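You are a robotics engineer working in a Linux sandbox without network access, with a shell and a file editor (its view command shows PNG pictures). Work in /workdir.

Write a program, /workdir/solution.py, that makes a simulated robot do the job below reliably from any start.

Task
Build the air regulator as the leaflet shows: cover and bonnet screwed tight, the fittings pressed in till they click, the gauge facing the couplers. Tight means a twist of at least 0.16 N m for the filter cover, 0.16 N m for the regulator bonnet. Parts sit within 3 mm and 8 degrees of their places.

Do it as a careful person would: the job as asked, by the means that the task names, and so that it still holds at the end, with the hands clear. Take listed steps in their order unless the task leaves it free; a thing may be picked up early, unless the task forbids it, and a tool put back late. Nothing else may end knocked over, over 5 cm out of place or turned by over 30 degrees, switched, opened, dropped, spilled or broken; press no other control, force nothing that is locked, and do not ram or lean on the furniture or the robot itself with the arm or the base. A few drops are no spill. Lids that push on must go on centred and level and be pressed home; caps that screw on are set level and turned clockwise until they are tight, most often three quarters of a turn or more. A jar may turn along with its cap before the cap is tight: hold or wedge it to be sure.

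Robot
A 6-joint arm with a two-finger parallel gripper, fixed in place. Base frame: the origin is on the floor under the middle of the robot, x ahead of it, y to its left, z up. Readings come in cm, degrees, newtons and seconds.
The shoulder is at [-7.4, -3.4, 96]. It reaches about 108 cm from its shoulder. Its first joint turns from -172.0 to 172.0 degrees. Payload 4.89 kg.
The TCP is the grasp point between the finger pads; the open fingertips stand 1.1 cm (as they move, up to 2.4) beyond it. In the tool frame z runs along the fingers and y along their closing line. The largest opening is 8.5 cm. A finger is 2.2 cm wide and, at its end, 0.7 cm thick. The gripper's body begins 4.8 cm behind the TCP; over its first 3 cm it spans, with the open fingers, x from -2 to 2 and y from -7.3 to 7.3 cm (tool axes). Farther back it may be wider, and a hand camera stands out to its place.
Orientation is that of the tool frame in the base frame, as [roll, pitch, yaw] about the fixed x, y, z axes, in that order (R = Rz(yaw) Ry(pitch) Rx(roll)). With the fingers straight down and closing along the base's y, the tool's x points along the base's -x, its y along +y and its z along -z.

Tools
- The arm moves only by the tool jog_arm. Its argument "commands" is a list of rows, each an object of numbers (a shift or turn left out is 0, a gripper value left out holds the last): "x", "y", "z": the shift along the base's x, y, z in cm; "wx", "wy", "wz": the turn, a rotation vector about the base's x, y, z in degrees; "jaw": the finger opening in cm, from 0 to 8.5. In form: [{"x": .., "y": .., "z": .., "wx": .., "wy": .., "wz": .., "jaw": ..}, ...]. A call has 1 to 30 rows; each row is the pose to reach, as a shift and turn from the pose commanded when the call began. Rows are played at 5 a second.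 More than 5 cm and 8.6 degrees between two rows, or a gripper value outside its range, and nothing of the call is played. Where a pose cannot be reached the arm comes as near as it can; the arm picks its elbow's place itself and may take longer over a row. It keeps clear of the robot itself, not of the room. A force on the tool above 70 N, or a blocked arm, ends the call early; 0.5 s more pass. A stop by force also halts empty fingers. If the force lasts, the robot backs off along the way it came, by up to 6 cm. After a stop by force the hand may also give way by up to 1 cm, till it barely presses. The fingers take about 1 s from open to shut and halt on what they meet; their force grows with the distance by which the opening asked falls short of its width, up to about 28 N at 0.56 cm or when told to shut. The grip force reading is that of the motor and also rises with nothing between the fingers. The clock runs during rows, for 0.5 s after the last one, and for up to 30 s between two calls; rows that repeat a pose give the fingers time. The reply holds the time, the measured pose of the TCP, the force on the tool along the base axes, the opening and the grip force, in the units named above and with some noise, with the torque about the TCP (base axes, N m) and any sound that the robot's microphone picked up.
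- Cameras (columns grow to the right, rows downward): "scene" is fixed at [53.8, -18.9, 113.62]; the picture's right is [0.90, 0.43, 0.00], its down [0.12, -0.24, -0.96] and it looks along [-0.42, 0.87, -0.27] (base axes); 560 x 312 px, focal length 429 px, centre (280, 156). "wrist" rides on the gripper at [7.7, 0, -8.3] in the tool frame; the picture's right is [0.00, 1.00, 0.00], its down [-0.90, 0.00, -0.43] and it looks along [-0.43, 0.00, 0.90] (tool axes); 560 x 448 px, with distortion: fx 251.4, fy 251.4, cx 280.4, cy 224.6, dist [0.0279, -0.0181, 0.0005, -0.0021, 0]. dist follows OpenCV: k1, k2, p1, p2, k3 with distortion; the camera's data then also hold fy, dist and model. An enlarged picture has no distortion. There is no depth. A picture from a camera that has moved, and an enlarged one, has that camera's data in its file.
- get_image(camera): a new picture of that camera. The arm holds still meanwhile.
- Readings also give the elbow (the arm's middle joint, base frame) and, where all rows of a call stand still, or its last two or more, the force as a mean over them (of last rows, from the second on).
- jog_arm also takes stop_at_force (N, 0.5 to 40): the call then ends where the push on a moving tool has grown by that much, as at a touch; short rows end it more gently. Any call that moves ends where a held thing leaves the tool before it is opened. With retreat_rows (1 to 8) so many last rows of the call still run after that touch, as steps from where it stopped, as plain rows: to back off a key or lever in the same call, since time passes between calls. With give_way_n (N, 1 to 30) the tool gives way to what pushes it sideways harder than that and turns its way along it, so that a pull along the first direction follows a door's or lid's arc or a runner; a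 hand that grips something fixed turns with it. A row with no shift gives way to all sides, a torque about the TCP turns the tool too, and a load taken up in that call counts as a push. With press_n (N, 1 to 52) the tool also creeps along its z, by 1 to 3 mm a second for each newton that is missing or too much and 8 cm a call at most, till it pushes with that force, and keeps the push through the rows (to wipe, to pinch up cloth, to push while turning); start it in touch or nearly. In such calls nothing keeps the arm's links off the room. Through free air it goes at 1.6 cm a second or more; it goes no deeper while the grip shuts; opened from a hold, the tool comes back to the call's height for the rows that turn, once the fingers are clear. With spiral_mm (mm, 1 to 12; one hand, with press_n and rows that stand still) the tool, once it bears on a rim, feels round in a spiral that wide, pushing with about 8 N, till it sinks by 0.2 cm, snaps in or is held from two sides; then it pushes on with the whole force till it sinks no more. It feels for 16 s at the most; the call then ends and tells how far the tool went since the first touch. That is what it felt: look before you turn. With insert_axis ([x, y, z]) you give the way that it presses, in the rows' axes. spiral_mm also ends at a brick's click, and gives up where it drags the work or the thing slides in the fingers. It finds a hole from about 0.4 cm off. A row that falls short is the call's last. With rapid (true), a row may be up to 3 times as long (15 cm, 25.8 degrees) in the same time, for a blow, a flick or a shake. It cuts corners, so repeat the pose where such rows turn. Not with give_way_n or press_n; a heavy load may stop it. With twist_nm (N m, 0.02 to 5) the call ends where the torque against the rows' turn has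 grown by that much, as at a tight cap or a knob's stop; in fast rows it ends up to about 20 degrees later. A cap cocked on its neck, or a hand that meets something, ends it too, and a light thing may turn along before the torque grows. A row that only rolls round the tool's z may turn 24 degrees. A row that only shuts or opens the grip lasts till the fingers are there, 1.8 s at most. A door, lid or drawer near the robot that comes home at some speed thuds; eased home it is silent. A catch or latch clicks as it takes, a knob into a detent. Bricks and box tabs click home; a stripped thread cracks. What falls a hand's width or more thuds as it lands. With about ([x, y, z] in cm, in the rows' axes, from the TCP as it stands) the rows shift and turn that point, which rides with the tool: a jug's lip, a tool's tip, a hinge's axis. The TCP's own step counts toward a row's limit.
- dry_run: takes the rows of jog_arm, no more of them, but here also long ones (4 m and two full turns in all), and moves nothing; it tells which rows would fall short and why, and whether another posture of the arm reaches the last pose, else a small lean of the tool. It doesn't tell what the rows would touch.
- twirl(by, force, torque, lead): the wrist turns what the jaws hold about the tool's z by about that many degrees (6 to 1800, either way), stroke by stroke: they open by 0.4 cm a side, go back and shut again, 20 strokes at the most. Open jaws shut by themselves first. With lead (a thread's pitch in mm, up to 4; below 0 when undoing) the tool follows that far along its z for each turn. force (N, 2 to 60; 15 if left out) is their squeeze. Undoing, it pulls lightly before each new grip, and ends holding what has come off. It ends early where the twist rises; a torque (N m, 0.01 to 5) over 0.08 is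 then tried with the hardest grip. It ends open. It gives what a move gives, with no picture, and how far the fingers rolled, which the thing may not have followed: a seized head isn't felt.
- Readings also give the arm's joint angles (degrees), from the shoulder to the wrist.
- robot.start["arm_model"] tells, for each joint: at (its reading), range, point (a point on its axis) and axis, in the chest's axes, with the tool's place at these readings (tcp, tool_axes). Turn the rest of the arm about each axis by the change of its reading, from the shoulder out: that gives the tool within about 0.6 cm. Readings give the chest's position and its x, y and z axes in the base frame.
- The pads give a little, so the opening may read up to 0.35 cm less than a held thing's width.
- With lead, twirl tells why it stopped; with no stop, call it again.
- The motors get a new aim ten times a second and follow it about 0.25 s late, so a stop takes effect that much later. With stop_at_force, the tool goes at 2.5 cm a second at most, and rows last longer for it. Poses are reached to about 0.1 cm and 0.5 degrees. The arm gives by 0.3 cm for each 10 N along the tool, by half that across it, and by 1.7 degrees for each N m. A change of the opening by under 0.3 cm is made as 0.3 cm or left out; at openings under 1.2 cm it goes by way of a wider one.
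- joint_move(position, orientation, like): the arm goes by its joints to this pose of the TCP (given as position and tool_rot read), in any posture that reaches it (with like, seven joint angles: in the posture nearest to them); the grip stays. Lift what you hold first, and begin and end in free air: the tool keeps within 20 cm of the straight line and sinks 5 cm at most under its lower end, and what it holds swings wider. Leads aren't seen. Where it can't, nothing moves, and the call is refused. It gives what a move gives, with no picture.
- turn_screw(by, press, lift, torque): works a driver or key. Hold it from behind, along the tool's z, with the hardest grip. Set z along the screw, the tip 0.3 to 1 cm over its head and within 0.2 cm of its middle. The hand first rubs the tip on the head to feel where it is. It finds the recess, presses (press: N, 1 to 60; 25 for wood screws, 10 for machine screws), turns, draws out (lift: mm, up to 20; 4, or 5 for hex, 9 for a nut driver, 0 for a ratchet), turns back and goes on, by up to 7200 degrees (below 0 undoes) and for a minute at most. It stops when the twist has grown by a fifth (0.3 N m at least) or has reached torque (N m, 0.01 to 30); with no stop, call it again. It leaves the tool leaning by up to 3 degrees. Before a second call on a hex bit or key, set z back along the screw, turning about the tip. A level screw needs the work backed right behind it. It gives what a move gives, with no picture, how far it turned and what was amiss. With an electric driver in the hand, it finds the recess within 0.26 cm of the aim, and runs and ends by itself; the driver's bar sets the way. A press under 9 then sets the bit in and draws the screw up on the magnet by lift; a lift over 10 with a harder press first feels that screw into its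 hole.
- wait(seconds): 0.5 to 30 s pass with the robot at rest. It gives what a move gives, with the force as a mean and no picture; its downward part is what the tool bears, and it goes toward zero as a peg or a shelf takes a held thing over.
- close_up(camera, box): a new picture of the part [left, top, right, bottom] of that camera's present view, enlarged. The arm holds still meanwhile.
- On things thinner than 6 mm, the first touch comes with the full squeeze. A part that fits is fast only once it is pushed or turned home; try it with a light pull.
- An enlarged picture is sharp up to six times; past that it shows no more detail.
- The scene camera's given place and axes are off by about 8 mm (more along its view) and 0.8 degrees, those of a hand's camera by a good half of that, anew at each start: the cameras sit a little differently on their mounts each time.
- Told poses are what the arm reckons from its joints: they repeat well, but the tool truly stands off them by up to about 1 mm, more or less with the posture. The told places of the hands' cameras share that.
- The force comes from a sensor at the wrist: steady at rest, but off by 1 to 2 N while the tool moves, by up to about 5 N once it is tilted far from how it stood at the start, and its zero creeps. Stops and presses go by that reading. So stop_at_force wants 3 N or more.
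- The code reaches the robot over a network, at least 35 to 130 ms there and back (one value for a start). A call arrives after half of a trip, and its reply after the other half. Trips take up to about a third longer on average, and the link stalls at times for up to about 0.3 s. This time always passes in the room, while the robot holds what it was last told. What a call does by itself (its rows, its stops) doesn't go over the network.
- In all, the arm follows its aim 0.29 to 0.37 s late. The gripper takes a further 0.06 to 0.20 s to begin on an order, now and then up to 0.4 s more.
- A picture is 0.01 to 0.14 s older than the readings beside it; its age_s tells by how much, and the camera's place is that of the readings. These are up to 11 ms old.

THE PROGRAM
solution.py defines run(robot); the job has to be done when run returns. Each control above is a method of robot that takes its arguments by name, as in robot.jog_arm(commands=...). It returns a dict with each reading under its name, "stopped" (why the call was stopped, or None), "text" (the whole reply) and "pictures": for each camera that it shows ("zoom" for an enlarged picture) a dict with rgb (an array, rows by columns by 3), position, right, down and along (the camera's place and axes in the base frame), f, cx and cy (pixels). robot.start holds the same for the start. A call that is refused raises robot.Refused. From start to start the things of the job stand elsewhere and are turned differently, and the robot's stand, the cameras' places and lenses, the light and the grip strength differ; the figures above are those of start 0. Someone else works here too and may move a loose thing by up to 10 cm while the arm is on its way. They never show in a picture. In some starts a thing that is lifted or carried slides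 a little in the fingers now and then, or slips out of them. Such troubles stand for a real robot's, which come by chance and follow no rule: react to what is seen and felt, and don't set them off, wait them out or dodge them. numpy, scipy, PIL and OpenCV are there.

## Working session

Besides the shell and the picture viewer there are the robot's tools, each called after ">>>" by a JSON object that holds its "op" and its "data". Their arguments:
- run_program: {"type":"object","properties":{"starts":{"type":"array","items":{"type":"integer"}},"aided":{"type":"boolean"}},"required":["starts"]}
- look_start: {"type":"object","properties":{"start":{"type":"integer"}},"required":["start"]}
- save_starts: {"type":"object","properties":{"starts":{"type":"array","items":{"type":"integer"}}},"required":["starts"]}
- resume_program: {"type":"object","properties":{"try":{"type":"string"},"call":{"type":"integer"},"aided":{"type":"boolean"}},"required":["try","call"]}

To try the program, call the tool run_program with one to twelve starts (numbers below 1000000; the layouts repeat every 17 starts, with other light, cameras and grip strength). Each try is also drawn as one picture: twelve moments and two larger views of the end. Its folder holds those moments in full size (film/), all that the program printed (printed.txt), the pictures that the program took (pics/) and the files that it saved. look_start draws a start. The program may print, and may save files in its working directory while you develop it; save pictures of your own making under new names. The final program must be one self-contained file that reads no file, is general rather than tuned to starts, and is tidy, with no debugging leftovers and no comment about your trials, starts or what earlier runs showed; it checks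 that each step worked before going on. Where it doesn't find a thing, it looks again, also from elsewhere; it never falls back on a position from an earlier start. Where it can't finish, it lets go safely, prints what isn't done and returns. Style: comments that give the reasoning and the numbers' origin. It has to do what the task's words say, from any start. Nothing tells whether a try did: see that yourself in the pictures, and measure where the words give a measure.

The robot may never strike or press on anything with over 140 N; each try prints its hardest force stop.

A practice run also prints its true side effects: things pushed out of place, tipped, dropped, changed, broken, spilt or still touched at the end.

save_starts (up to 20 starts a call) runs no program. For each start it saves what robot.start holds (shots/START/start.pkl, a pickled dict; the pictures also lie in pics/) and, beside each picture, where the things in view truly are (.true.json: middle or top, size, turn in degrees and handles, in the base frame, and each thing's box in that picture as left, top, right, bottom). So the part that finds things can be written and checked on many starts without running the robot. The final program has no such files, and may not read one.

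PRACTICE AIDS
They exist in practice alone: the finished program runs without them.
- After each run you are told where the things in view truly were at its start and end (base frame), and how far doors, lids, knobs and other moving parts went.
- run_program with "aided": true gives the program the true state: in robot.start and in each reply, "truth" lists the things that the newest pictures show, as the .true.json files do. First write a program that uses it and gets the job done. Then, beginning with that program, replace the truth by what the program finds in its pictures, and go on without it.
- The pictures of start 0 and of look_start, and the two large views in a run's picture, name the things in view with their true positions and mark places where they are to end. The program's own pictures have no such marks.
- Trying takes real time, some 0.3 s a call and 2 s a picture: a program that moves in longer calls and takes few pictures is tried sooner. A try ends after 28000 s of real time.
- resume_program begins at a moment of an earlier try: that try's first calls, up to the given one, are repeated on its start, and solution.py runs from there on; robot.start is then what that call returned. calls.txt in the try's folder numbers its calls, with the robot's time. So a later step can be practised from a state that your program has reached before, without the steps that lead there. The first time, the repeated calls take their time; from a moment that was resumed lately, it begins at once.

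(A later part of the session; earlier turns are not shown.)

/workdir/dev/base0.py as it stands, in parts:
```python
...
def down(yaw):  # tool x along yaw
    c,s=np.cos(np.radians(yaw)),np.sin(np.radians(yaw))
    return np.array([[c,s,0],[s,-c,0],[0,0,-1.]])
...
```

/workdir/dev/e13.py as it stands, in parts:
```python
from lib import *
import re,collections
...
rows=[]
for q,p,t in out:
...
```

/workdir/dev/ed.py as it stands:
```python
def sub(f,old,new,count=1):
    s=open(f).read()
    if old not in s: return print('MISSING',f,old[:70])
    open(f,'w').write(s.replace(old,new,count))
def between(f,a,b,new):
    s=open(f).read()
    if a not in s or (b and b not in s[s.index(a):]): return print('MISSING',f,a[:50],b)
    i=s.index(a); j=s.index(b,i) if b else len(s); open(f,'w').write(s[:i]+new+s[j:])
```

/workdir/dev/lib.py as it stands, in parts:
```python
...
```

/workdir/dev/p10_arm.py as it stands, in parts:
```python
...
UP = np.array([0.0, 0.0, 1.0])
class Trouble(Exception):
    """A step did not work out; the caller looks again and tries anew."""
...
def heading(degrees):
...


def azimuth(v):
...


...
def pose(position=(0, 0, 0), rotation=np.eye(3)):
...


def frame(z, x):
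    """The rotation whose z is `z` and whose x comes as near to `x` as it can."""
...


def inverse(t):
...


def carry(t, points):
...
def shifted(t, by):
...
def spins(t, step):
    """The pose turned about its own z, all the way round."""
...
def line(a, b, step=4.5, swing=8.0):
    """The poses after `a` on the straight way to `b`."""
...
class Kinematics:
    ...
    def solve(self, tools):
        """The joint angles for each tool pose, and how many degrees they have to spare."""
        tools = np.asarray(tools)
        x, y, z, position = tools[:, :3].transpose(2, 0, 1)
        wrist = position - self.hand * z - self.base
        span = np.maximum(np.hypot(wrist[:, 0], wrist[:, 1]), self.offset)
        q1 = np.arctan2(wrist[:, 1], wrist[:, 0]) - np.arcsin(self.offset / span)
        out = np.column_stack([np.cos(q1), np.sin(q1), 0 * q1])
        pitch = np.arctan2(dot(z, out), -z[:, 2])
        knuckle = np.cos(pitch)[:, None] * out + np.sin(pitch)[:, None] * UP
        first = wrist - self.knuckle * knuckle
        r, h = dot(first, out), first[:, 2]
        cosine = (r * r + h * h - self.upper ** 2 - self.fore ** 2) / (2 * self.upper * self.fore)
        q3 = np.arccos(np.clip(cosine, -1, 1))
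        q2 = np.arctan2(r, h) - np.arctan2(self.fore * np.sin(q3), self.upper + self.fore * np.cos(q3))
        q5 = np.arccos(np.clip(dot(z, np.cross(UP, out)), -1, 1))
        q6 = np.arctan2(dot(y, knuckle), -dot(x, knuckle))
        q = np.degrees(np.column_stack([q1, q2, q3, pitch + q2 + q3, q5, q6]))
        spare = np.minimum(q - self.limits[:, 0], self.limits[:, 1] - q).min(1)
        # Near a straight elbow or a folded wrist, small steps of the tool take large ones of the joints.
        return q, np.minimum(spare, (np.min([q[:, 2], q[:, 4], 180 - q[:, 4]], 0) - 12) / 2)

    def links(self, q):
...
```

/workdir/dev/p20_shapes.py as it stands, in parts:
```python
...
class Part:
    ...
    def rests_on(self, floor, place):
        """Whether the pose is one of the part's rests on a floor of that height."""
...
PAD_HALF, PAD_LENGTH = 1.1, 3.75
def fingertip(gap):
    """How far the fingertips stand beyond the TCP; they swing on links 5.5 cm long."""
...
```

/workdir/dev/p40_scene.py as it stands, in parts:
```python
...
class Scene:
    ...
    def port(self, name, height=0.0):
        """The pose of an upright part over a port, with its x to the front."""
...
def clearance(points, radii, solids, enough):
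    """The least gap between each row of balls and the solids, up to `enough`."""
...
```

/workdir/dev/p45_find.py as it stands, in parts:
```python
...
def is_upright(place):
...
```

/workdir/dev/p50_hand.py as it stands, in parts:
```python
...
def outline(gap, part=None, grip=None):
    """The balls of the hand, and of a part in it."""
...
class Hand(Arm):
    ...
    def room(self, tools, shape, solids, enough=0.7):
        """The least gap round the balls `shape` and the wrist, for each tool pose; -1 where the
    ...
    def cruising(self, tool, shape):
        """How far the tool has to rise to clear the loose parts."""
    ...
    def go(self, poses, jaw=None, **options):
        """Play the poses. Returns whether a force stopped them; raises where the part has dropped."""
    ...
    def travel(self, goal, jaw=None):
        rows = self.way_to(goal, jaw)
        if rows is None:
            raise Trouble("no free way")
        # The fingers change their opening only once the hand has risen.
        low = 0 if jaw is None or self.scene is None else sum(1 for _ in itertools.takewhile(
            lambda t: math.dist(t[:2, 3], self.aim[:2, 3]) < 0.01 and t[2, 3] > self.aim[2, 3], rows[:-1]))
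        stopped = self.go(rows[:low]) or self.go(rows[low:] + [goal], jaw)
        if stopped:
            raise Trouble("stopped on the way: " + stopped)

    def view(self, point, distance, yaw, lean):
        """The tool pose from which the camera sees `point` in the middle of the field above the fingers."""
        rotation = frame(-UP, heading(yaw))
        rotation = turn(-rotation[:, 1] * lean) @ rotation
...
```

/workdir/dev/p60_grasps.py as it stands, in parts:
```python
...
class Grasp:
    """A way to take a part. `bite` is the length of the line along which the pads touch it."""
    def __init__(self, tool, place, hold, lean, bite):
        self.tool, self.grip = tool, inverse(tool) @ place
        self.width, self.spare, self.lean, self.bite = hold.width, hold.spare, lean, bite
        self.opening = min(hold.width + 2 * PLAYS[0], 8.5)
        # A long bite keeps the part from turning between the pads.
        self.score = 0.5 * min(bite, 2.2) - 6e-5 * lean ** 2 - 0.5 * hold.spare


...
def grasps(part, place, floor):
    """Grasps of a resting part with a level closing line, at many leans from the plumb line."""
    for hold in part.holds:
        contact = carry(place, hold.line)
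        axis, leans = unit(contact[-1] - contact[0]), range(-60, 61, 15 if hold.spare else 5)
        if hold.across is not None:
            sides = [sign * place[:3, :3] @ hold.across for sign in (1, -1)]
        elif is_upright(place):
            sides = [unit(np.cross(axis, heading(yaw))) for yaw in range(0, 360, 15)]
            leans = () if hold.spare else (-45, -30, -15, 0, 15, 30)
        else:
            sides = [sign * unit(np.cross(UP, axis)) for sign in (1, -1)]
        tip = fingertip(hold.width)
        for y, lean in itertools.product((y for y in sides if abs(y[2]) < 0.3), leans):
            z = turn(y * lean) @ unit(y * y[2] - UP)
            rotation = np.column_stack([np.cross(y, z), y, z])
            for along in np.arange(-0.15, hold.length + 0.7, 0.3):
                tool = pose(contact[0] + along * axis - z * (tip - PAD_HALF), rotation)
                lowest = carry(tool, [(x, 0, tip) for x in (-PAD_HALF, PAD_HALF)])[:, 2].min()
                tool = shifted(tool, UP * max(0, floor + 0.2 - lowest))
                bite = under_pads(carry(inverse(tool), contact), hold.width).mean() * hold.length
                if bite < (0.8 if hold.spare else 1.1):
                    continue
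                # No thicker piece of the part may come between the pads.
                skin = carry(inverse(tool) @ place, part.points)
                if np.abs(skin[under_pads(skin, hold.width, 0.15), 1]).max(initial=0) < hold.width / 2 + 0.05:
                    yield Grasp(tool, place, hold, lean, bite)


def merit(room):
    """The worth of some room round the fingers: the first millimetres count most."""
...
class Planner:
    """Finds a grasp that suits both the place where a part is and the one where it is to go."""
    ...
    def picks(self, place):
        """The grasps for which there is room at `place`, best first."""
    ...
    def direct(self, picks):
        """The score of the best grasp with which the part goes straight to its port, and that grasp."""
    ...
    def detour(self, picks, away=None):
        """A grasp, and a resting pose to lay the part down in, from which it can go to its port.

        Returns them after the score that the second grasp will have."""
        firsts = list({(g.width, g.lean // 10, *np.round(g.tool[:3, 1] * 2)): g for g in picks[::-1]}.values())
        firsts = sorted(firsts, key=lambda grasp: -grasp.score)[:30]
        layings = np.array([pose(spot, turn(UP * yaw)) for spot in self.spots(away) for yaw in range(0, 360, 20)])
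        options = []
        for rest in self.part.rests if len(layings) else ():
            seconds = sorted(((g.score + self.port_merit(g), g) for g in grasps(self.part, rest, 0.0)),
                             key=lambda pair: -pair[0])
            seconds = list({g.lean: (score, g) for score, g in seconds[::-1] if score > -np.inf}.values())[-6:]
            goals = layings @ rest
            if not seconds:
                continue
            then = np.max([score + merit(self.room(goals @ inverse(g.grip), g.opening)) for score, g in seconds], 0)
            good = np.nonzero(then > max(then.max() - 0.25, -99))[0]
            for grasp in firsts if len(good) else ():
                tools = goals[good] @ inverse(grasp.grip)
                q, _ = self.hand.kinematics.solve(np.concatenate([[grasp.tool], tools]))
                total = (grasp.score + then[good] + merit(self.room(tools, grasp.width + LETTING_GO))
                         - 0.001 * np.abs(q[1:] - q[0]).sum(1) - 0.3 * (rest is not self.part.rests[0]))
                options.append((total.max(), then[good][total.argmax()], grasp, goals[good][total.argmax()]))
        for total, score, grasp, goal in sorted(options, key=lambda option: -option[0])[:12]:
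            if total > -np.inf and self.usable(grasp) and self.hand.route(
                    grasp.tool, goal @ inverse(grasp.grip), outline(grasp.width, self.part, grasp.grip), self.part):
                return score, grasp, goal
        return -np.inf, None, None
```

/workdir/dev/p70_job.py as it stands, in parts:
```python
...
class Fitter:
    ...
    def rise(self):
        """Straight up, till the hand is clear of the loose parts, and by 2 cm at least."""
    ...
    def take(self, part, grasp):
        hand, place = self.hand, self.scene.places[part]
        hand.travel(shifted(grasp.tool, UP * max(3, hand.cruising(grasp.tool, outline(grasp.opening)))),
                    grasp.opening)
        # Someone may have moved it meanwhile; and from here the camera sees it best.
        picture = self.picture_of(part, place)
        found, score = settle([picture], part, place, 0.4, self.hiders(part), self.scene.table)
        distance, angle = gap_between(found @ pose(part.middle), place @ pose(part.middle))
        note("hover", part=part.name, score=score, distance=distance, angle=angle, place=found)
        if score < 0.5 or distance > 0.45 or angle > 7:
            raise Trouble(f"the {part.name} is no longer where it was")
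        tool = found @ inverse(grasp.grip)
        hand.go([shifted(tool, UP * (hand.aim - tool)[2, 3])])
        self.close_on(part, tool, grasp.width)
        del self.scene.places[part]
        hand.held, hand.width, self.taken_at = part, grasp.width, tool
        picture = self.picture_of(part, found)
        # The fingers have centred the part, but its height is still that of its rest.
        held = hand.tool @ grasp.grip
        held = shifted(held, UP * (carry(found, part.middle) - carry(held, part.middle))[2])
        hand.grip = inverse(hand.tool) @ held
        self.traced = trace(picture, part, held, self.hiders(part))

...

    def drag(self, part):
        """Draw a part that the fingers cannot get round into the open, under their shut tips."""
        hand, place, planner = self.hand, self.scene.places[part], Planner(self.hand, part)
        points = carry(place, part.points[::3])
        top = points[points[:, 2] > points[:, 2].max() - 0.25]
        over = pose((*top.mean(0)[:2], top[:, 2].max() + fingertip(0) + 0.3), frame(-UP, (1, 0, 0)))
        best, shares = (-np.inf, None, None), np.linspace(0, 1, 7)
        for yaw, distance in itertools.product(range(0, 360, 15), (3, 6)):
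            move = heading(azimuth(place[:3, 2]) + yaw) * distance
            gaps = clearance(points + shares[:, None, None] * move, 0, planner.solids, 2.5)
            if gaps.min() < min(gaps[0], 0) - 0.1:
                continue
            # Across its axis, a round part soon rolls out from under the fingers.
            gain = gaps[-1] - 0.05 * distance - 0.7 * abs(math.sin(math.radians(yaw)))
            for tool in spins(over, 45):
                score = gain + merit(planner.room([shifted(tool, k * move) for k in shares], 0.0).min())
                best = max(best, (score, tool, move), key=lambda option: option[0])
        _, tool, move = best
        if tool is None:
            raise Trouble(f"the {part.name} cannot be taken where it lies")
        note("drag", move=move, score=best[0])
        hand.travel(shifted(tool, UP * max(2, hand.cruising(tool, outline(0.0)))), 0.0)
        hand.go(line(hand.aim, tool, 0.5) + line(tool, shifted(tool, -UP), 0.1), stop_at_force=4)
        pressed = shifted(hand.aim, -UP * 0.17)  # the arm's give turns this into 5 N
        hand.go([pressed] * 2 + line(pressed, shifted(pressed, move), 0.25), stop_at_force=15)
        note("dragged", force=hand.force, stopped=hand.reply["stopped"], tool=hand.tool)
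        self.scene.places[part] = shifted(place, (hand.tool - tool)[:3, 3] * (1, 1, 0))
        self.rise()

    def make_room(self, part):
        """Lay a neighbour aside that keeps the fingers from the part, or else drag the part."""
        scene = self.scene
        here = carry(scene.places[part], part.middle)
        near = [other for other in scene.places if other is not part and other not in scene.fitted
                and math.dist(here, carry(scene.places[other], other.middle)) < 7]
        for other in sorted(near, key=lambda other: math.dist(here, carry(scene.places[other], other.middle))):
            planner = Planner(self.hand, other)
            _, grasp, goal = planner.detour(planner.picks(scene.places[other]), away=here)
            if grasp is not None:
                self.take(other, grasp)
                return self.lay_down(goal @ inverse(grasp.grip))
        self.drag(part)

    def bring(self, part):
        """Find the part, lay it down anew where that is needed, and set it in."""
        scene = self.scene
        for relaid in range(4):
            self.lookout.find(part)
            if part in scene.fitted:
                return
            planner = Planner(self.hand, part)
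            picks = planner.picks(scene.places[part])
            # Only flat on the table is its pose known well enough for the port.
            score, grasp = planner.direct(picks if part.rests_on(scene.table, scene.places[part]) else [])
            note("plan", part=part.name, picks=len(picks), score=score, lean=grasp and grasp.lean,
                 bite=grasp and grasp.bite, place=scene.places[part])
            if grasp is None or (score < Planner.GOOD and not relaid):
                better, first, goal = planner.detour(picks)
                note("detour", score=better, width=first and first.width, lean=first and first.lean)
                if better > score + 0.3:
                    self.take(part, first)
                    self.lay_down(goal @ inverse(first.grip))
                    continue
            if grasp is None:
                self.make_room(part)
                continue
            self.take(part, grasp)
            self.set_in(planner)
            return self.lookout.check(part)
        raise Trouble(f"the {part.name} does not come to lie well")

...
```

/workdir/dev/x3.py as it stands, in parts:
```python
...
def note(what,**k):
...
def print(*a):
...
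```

```bash
cd /workdir/dev; cat >> e13.py <<'E'
print('----')
n=0
for q,p,t in out:
    m=re.search(r'short: row ([0-9, ]+)',t)
    if m and '10' in m.group(1) and 'body' in t and q[4]<143:
        n+=1
        if n<12: print(np.round(q).astype(int),p[:3,3].round(),t[18:190])
print(n, 'good with q1>65,q5<45:',[(np.round(q).astype(int).tolist(),p[:3,3].round().tolist()) for q,p,t in out if t.startswith('every') and q[0]>72 and q[4]<45][:8])
E
python e13.py | sed -n '/----/,$p'; cat e12.py
```

```text
----
[ 80  19  79 174  38 139] [-14.  74. 137.] row 4, 5, 6, 7, 8, 9, 10 (row 4: the arm would meet the robot's body; short by 4.0 cm and 5.0 degrees; another posture of the arm reaches the last pose)
[ 77  13 129 192  58 -49] [ -7.  60. 100.] row 5, 6, 7, 8, 9, 10 (row 5: the arm would meet the robot's body; short by 3.4 cm and 7.0 degrees; another posture of the arm reaches the last pose)
[ 84  35  92 218  62  68] [-11.  79. 118.] row 4, 5, 6, 7, 8, 9, 10 (row 4: the arm would meet the robot's body; short by 1.3 cm and 2.0 degrees; another posture of the arm reaches the last pose)
[ 79  18  78 193  39  24] [-13.  71. 144.] row 4, 5, 6, 7, 8, 9, 10 (row 4: the arm would meet the robot's body; short by 4.0 cm and 6.0 degrees; another posture of the arm reaches the last pose)
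[  79   15   79  172  138 -145] [ 24.  65. 141.] row 10 (row 10: the arm would meet the robot's body; short by 6.7 cm and 334.0 degrees; another posture of the arm reaches the last pose)
[ 79  16 131 192  39 -21] [-16.  56. 100.] row 5, 6, 7, 8, 9, 10 (row 5: the arm would meet the robot's body; short by 3.3 cm and 6.0 degrees; another posture of the arm reaches the last pose)
[ 82  23 135 202  23 136] [-23.  50.  99.] row 6, 7, 8, 9, 10 (row 6: the arm would meet the robot's body; short by 4.7 cm and 6.0 degrees; another posture of the arm reaches the last pose)
[  58   40  118  229  143 -165] [42. 47. 97.] row 10 (row 10: the arm would meet the robot's body; short by 2.8 cm and 329.0 degrees; another posture of the arm reaches the last pose)
[ 82  14 115 180  42 -20] [-17.  63. 110.] row 5, 6, 7, 8, 9, 10 (row 5: the arm would meet the robot's body; short by 8.8 cm and 14.0 degrees; another posture of the arm reaches the last pose)
[ 87  14  99 112  26   9] [-27.  58. 112.] row 5, 6, 7, 8, 9, 10 (row 5: the arm would meet the robot's body; short by 5.1 cm and 6.0 degrees; another posture of the arm reaches the last pose)
[ 65  12  98 195  17 -46] [ -4.  64. 134.] row 6, 7, 8, 9, 10 (row 6: the arm would meet the robot's body; short by 3.3 cm and 8.0 degrees; another posture of the arm reaches the last pose)
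22 good with q1>65,q5<45: [([84, 37, 129, 82, 23, 125], [-27.0, 30.0, 81.0]), ([80, 38, 101, 154, 21, -61], [-19.0, 69.0, 95.0]), ([83, 43, 95, 158, 19, -15], [-22.0, 71.0, 94.0]), ([84, 30, 90, 83, 42, 100], [-19.0, 57.0, 95.0]), ([89, 12, 109, 62, 35, 57], [-27.0, 36.0, 102.0]), ([79, 25, 111, 176, 35, 2], [-15.0, 67.0, 102.0]), ([74, 38, 91, 107, 45, -2], [-7.0, 66.0, 86.0]), ([74, 35, 96, 196, 37, -8], [-6.0, 78.0, 108.0])]
from lib import *
class R:
    def __init__(s,st): s.start=st
D=pickle.load(open('scenes.pkl','rb'))
for name in sorted(D)[int(sys.argv[1]):int(sys.argv[2])]:
    start,B,sur,pl=D[name]
    H=Hand(R(start)); S=H.scene=Scene(B); S.surroundings=[Solid(*x) for x in sur]; S.places={BY[k]:v for k,v in pl.items()}
    print(name)
    for part in PARTS:
        t0=time.time(); c=carry(S.places[part],part.middle)
        H.aim=H.view(carry(B,(0,0,0)),30,azimuth(c)+180,10)
        P=Planner(H,part); pk=P.picks(S.places[part],S.table); sc,g=P.direct(pk); t1=time.time()
        s='  %-17s picks %4d'%(part.name,len(pk))
        if g: s+=' direct %.2f lean %3d bite %.1f play %.2f port %.2f'%(sc,g.lean,g.bite,(g.opening-g.width)/2,P.port_merit(g))
        if sc<2.2 and pk:
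            s2,g2,goal=P.detour(pk); s+=' | detour %.2f'%s2
            if g2: s+=' first %.2f lean %d to %s up %.0f'%(g2.score,g2.lean,carry(inverse(B)@goal,part.middle)[:2].round(),goal[2,2])
        print(s,'(%.1f %.1f)'%(t1-t0,time.time()-t1))
        S.places[part]=S.port(part.port,part.seat); S.fitted.add(part)
```

```bash
cd /workdir/dev; python - <<'E'
from ed import *
f='p70_job.py'
sub('p10_arm.py','''        # Near a straight elbow or a folded wrist, small steps of the tool take large ones of the joints.
        return q, np.minimum(spare, (np.min([q[:, 2], q[:, 4], 180 - q[:, 4]], 0) - 12) / 2)
''','''        # Near a straight elbow or wrist, small steps of the tool take large ones of the joints.
        # Past 146 degrees of the fifth joint, the robot finds the gripper too near its forearm.
        return q, np.min([spare, (q[:, 2] - 12) / 2, (q[:, 4] - 12) / 2, 146 - q[:, 4]], 0)
''')
sub('p50_hand.py','''        if stopped:
            raise Trouble("stopped on the way: " + stopped)
''','''        if stopped:
            # Whatever held the arm up, it has more room with the hand higher and more upright.
            upright = pose(self.aim[:3, 3] + 8 * UP, frame(-UP, self.aim[:3, 0]))
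            self.go(line(self.aim, upright, 1, 4)[:4], stop_at_force=10)
            raise Trouble("stopped on the way: " + stopped)
''')
g='p60_grasps.py'
sub(g,'''            for along in np.arange(-0.15''','''            # An upright round part may be given any turn; with this one it can be laid down.
            lower = np.cross(y, place[:3, 2])
            spun = place if hold.across is not None or not is_upright(place) else pose(
                place[:3, 3], frame(place[:3, 2], lower if lower @ z > 0 else -lower))
            for along in np.arange(-0.15''')
sub(g,'yield Grasp(tool, place, hold, lean, bite)','yield Grasp(tool, spun, hold, lean, bite)')
sub(g,'self.tool, self.grip = tool, inverse(tool) @ place','self.tool, self.place, self.grip = tool, place, inverse(tool) @ place')
sub(f,'hand, place = self.hand, self.scene.places[part]\n        hand.travel(shifted(grasp.tool','hand, place = self.hand, grasp.place\n        hand.travel(shifted(grasp.tool')
between(g,'        firsts = list({','        layings =','''        kinds = {(g.width, *np.round(g.grip[:3, 2] * 4)): g for g in picks[::-1]}
        firsts = sorted(kinds.values(), key=lambda grasp: -grasp.score)
''')
between(g,'            for grasp in firsts if len(good)','                q, _ =','''            good = good[np.argsort(-then[good], kind="stable")][:80]
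            # A hand that leans by more than 60 degrees would lie on the table.
            for grasp in [g for g in firsts if len(good) and (rest @ inverse(g.grip))[2, 2] < -0.5][:16]:
                tools = goals[good] @ inverse(grasp.grip)
''')
sub(f,'''            # Only flat on the table is its pose known well enough for the port.
            score, grasp = planner.direct(picks if part.rests_on(scene.table, scene.places[part]) else [])
''','''            score, grasp = planner.direct(picks)
''')
between(f,'    def drag(self, part):','    def make_room','''    def shove(self, part):
        """Move a part that the fingers cannot get round into the open, with their shut tips."""
        hand, place = self.hand, self.scene.places[part]
        tool, move = Planner(hand, part).shove(place)
        if tool is None:
            raise Trouble(f"the {part.name} cannot be taken where it lies")
        note("shove", move=move, tool=tool)
        hand.travel(shifted(tool, UP * max(2, hand.cruising(tool, outline(0.0)))), 0.0)
        touched = hand.go(line(hand.aim, tool, 0.2), stop_at_force=4)
        start = shifted(hand.aim, -UP * 0.2) if touched else tool  # the arm's give turns 0.2 cm into 5 N
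        hand.go([start] * 2 + line(start, shifted(start, move), 0.25), stop_at_force=8 + 5 * bool(touched))
        note("shoved", force=hand.force, stopped=hand.reply["stopped"], tool=hand.tool)
        self.scene.places[part] = shifted(place, (hand.tool - tool)[:3, 3] * (1, 1, 0))
        self.rise()

''')
sub(f,'self.drag(part)','self.shove(part)'); sub(f,'or else drag the part','or else shove the part')
open(g,'a').write('''
    def shove(self, place):
        """The start of the shut fingers, and their move, that brings the part farthest into the open."""
        points, tip = carry(place, self.part.points[::3]), UP * fingertip(0)
        top = points[points[:, 2] > points[:, 2].max() - 0.25].mean(0)
        foot = np.r_[points.mean(0)[:2], points[:, 2].min()]
        best, shares = (-np.inf, None, None), np.linspace(0, 1, 7)
        for yaw, distance in itertools.product(range(0, 360, 15), (3, 6)):
            way = heading(azimuth(place[:3, 2]) + yaw)
            gaps = clearance(points + shares[:, None, None] * way * distance, 0, self.solids, 2.5)
            if gaps.min() < min(gaps[0], 0) - 0.1:
                continue
            # A push from behind is surer than a drag from on top, and across its axis a part rolls away.
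            gain = gaps[-1] - 0.05 * distance - 0.7 * abs(math.sin(math.radians(yaw)))
            rear = foot - way * (((foot - points) @ way).max() + PAD_HALF + 0.2) + 0.5 * UP
            starts = [(gain, tool) for tool in spins(pose(top - 0.3 * UP + tip, frame(-UP, way)), 45)]
            starts += [(gain + 1.5, tool) for tool in spins(pose(rear + tip, frame(-UP, way)), 180)]
            for score, tool in (start for start in starts if start[0] + merit(1.0) > best[0]):
                score += merit(self.room([shifted(tool, k * distance * way) for k in shares], 0.0).min())
                best = max(best, (score, tool, way * distance), key=lambda option: option[0])
        return best[1:]
''')
sub('e12.py','P.picks(S.places[part],S.table)','P.picks(S.places[part])')
sub('e12.py',"        print(s,","        if sc<2.6: print(s,")
E
(python e12.py 0 5 > /tmp/o1 & python e12.py 5 9 > /tmp/o2; wait); cat /tmp/o1 /tmp/o2 | cut -c1-150
```

```text
013_start3
  hose nipple       picks  203 | detour 2.42 first 1.84 lean 0 to [-15. -15.] up 0 (1.3 1.9)
  red coupler       picks  158 | detour 2.68 first 2.21 lean 10 to [-15.  12.] up 0 (0.4 6.0)
014_start10
  safety valve      picks   29 | detour 2.78 first 1.04 lean 0 to [ 21. -18.] up -0 (0.3 3.8)
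  hose nipple       picks  174 | detour 2.42 first 1.84 lean 0 to [-12.  15.] up 0 (0.8 2.3)
  yellow coupler    picks  283 direct 2.34 lean  25 bite 1.6 play 0.55 port 0.66 (2.3 0.0)
  red coupler       picks  335 direct 2.52 lean  45 bite 1.1 play 0.55 port 0.98 (3.7 0.0)
014_start11
  hose nipple       picks   34 | detour 2.42 first 1.83 lean -10 to [-30. -15.] up 0 (0.3 3.5)
  yellow coupler    picks   95 | detour 2.99 first 1.81 lean 25 to [21. 12.] up 0 (0.8 9.1)
014_start13
  filter cover      picks  304 | detour 3.18 first 2.21 lean 0 to [-30.  18.] up 0 (0.8 18.1)
  hose nipple       picks   16 | detour 2.59 first 1.06 lean 0 to [-18.  12.] up 0 (0.6 2.6)
014_start15
  filter cover      picks  395 | detour 3.18 first 2.21 lean 0 to [-21.   3.] up 0 (1.6 13.3)
  safety valve      picks   47 | detour 2.78 first 1.60 lean 30 to [-15. -18.] up -0 (0.4 2.8)
  hose nipple       picks    4 | detour 2.34 first 0.75 lean -15 to [-30. -18.] up 0 (0.2 1.5)
  red coupler       picks  137 direct 2.60 lean  50 bite 1.4 play 0.55 port 0.93 (3.1 0.0)
014_start16
  hose nipple       picks   40 direct 2.37 lean -20 bite 1.2 play 0.55 port 0.70 (1.0 0.0)
  red coupler       picks  293 direct 2.59 lean  25 bite 2.2 play 0.55 port 0.41 (5.0 0.0)
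014_start2
  hose nipple       picks  191 direct 2.54 lean -20 bite 1.2 play 0.55 port 0.87 (4.0 0.0)
  red coupler       picks  187 | detour 2.68 first 2.21 lean -10 to [-12.  15.] up 0 (0.7 8.0)
014_start4
  safety valve      picks   82 direct 2.00 lean -15 bite 1.2 play 0.55 port 0.70 | detour 2.78 first 2.00 lean 10 to [ 3. 15.] up -0 (2.2 3.8)
  hose nipple       picks   85 | detour 2.42 first 1.84 lean 5 to [-18.  15.] up 0 (0.4 2.2)
  yellow coupler    picks  218 | detour 2.99 first 2.21 lean 10 to [-30. -15.] up 0 (0.9 8.5)
  red coupler       picks  214 | detour 2.68 first 2.21 lean 10 to [ 3. 15.] up 0 (1.3 7.5)
014_start6
  hose nipple       picks  186 direct 2.54 lean -20 bite 1.2 play 0.55 port 0.87 (1.4 0.0)
  red coupler       picks   12 | detour 2.68 first 1.06 lean 0 to [-15. -15.] up 0 (0.6 6.1)
```

```bash
cd /workdir/dev; cat mk.sh; wc -l p*.py; cat x3.py; cat n.sh
```

```text
#!/bin/sh
cd /workdir/dev; cat p[0-9][0-9]_*.py "$@" > ../solution.py; python -m py_compile ../solution.py
    10 p00_head.py
   211 p10_arm.py
   324 p20_shapes.py
   261 p30_vision.py
   130 p40_scene.py
   233 p45_find.py
   171 p50_hand.py
   217 p60_grasps.py
   608 p70_job.py
  2165 total


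import pickle, time, traceback
LOG=[]; SPY=[None]
def fmt(v):
    if isinstance(v,np.ndarray): return str(np.round(v,2).tolist()) if v.size<5 else '@%s z%s'%(np.round(v[:3,3],2).tolist(),np.round(v[:3,2],2).tolist())
    return '%.2f'%v if isinstance(v,(float,np.floating)) else str(v)[:70]
def note(what,**k):
    s=SPY[0]; tr=''
    if 'part' in k and what in('hover','measure','grip','perched') and k['part'] in s.T:
        t=s.T[k['part']]; tr=' TRUE %s yaw %s tilt %s'%(t['centre'],t['yaw'],t['tilt'])
        if 'place' in k: tr+=' err '+fmt(carry(k['place'],[p for p in PARTS if p.name==k['part']][0].middle)-t['centre'])
    s.f.write('%3d %5.0f %s %s%s\n'%(len(LOG),s.t,what,' '.join(a+'='+fmt(b) for a,b in k.items()),tr)); s.f.flush()
class Spy:
    def __init__(s,r): s.r=r; s.start=r.start; s.Refused=r.Refused; s.T={}; s.t=0; s.f=open('notes.txt','w')
    def __getattr__(s,n):
        def f(**k):
            r=getattr(s.r,n)(**k); s.t=r.get('time',s.t)
            for t in r.get('truth') or []: s.T[t['name']]=t
            LOG.append((n,k,dict(r)))
            if r.get('heard'): note('HEARD',sound=r['heard'])
            return r
        return f
_run=run; _print=print
def print(*a):
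    if a[0]!='Fitted:': _print(len(LOG),*a)
    note('** '+' '.join(map(str,a)))
_init=Hand.__init__; HANDS=[]
def _i(self,robot): _init(self,robot); HANDS.append(self)
Hand.__init__=_i
def run(robot):
    s=SPY[0]=Spy(robot); t0=time.process_time()
    try: _run(s)
    except Exception: _print(traceback.format_exc()[-900:])
    finally:
        _print('cpu %.0f calls %d'%(time.process_time()-t0,len(LOG)))
        h=HANDS[0]; pickle.dump(dict(log=LOG,start=robot.start,correction=h.correction,wood=h.wood,block=h.scene and h.scene.block),open('log2.pkl','wb'))
#!/bin/sh
sed -E 's/stopped=stopped in row ([0-9]+)[^=]* ([a-z]+=)/S\1 \2/; s/part=//; s/ +/ /g' | cut -c1-${1:-170}
```

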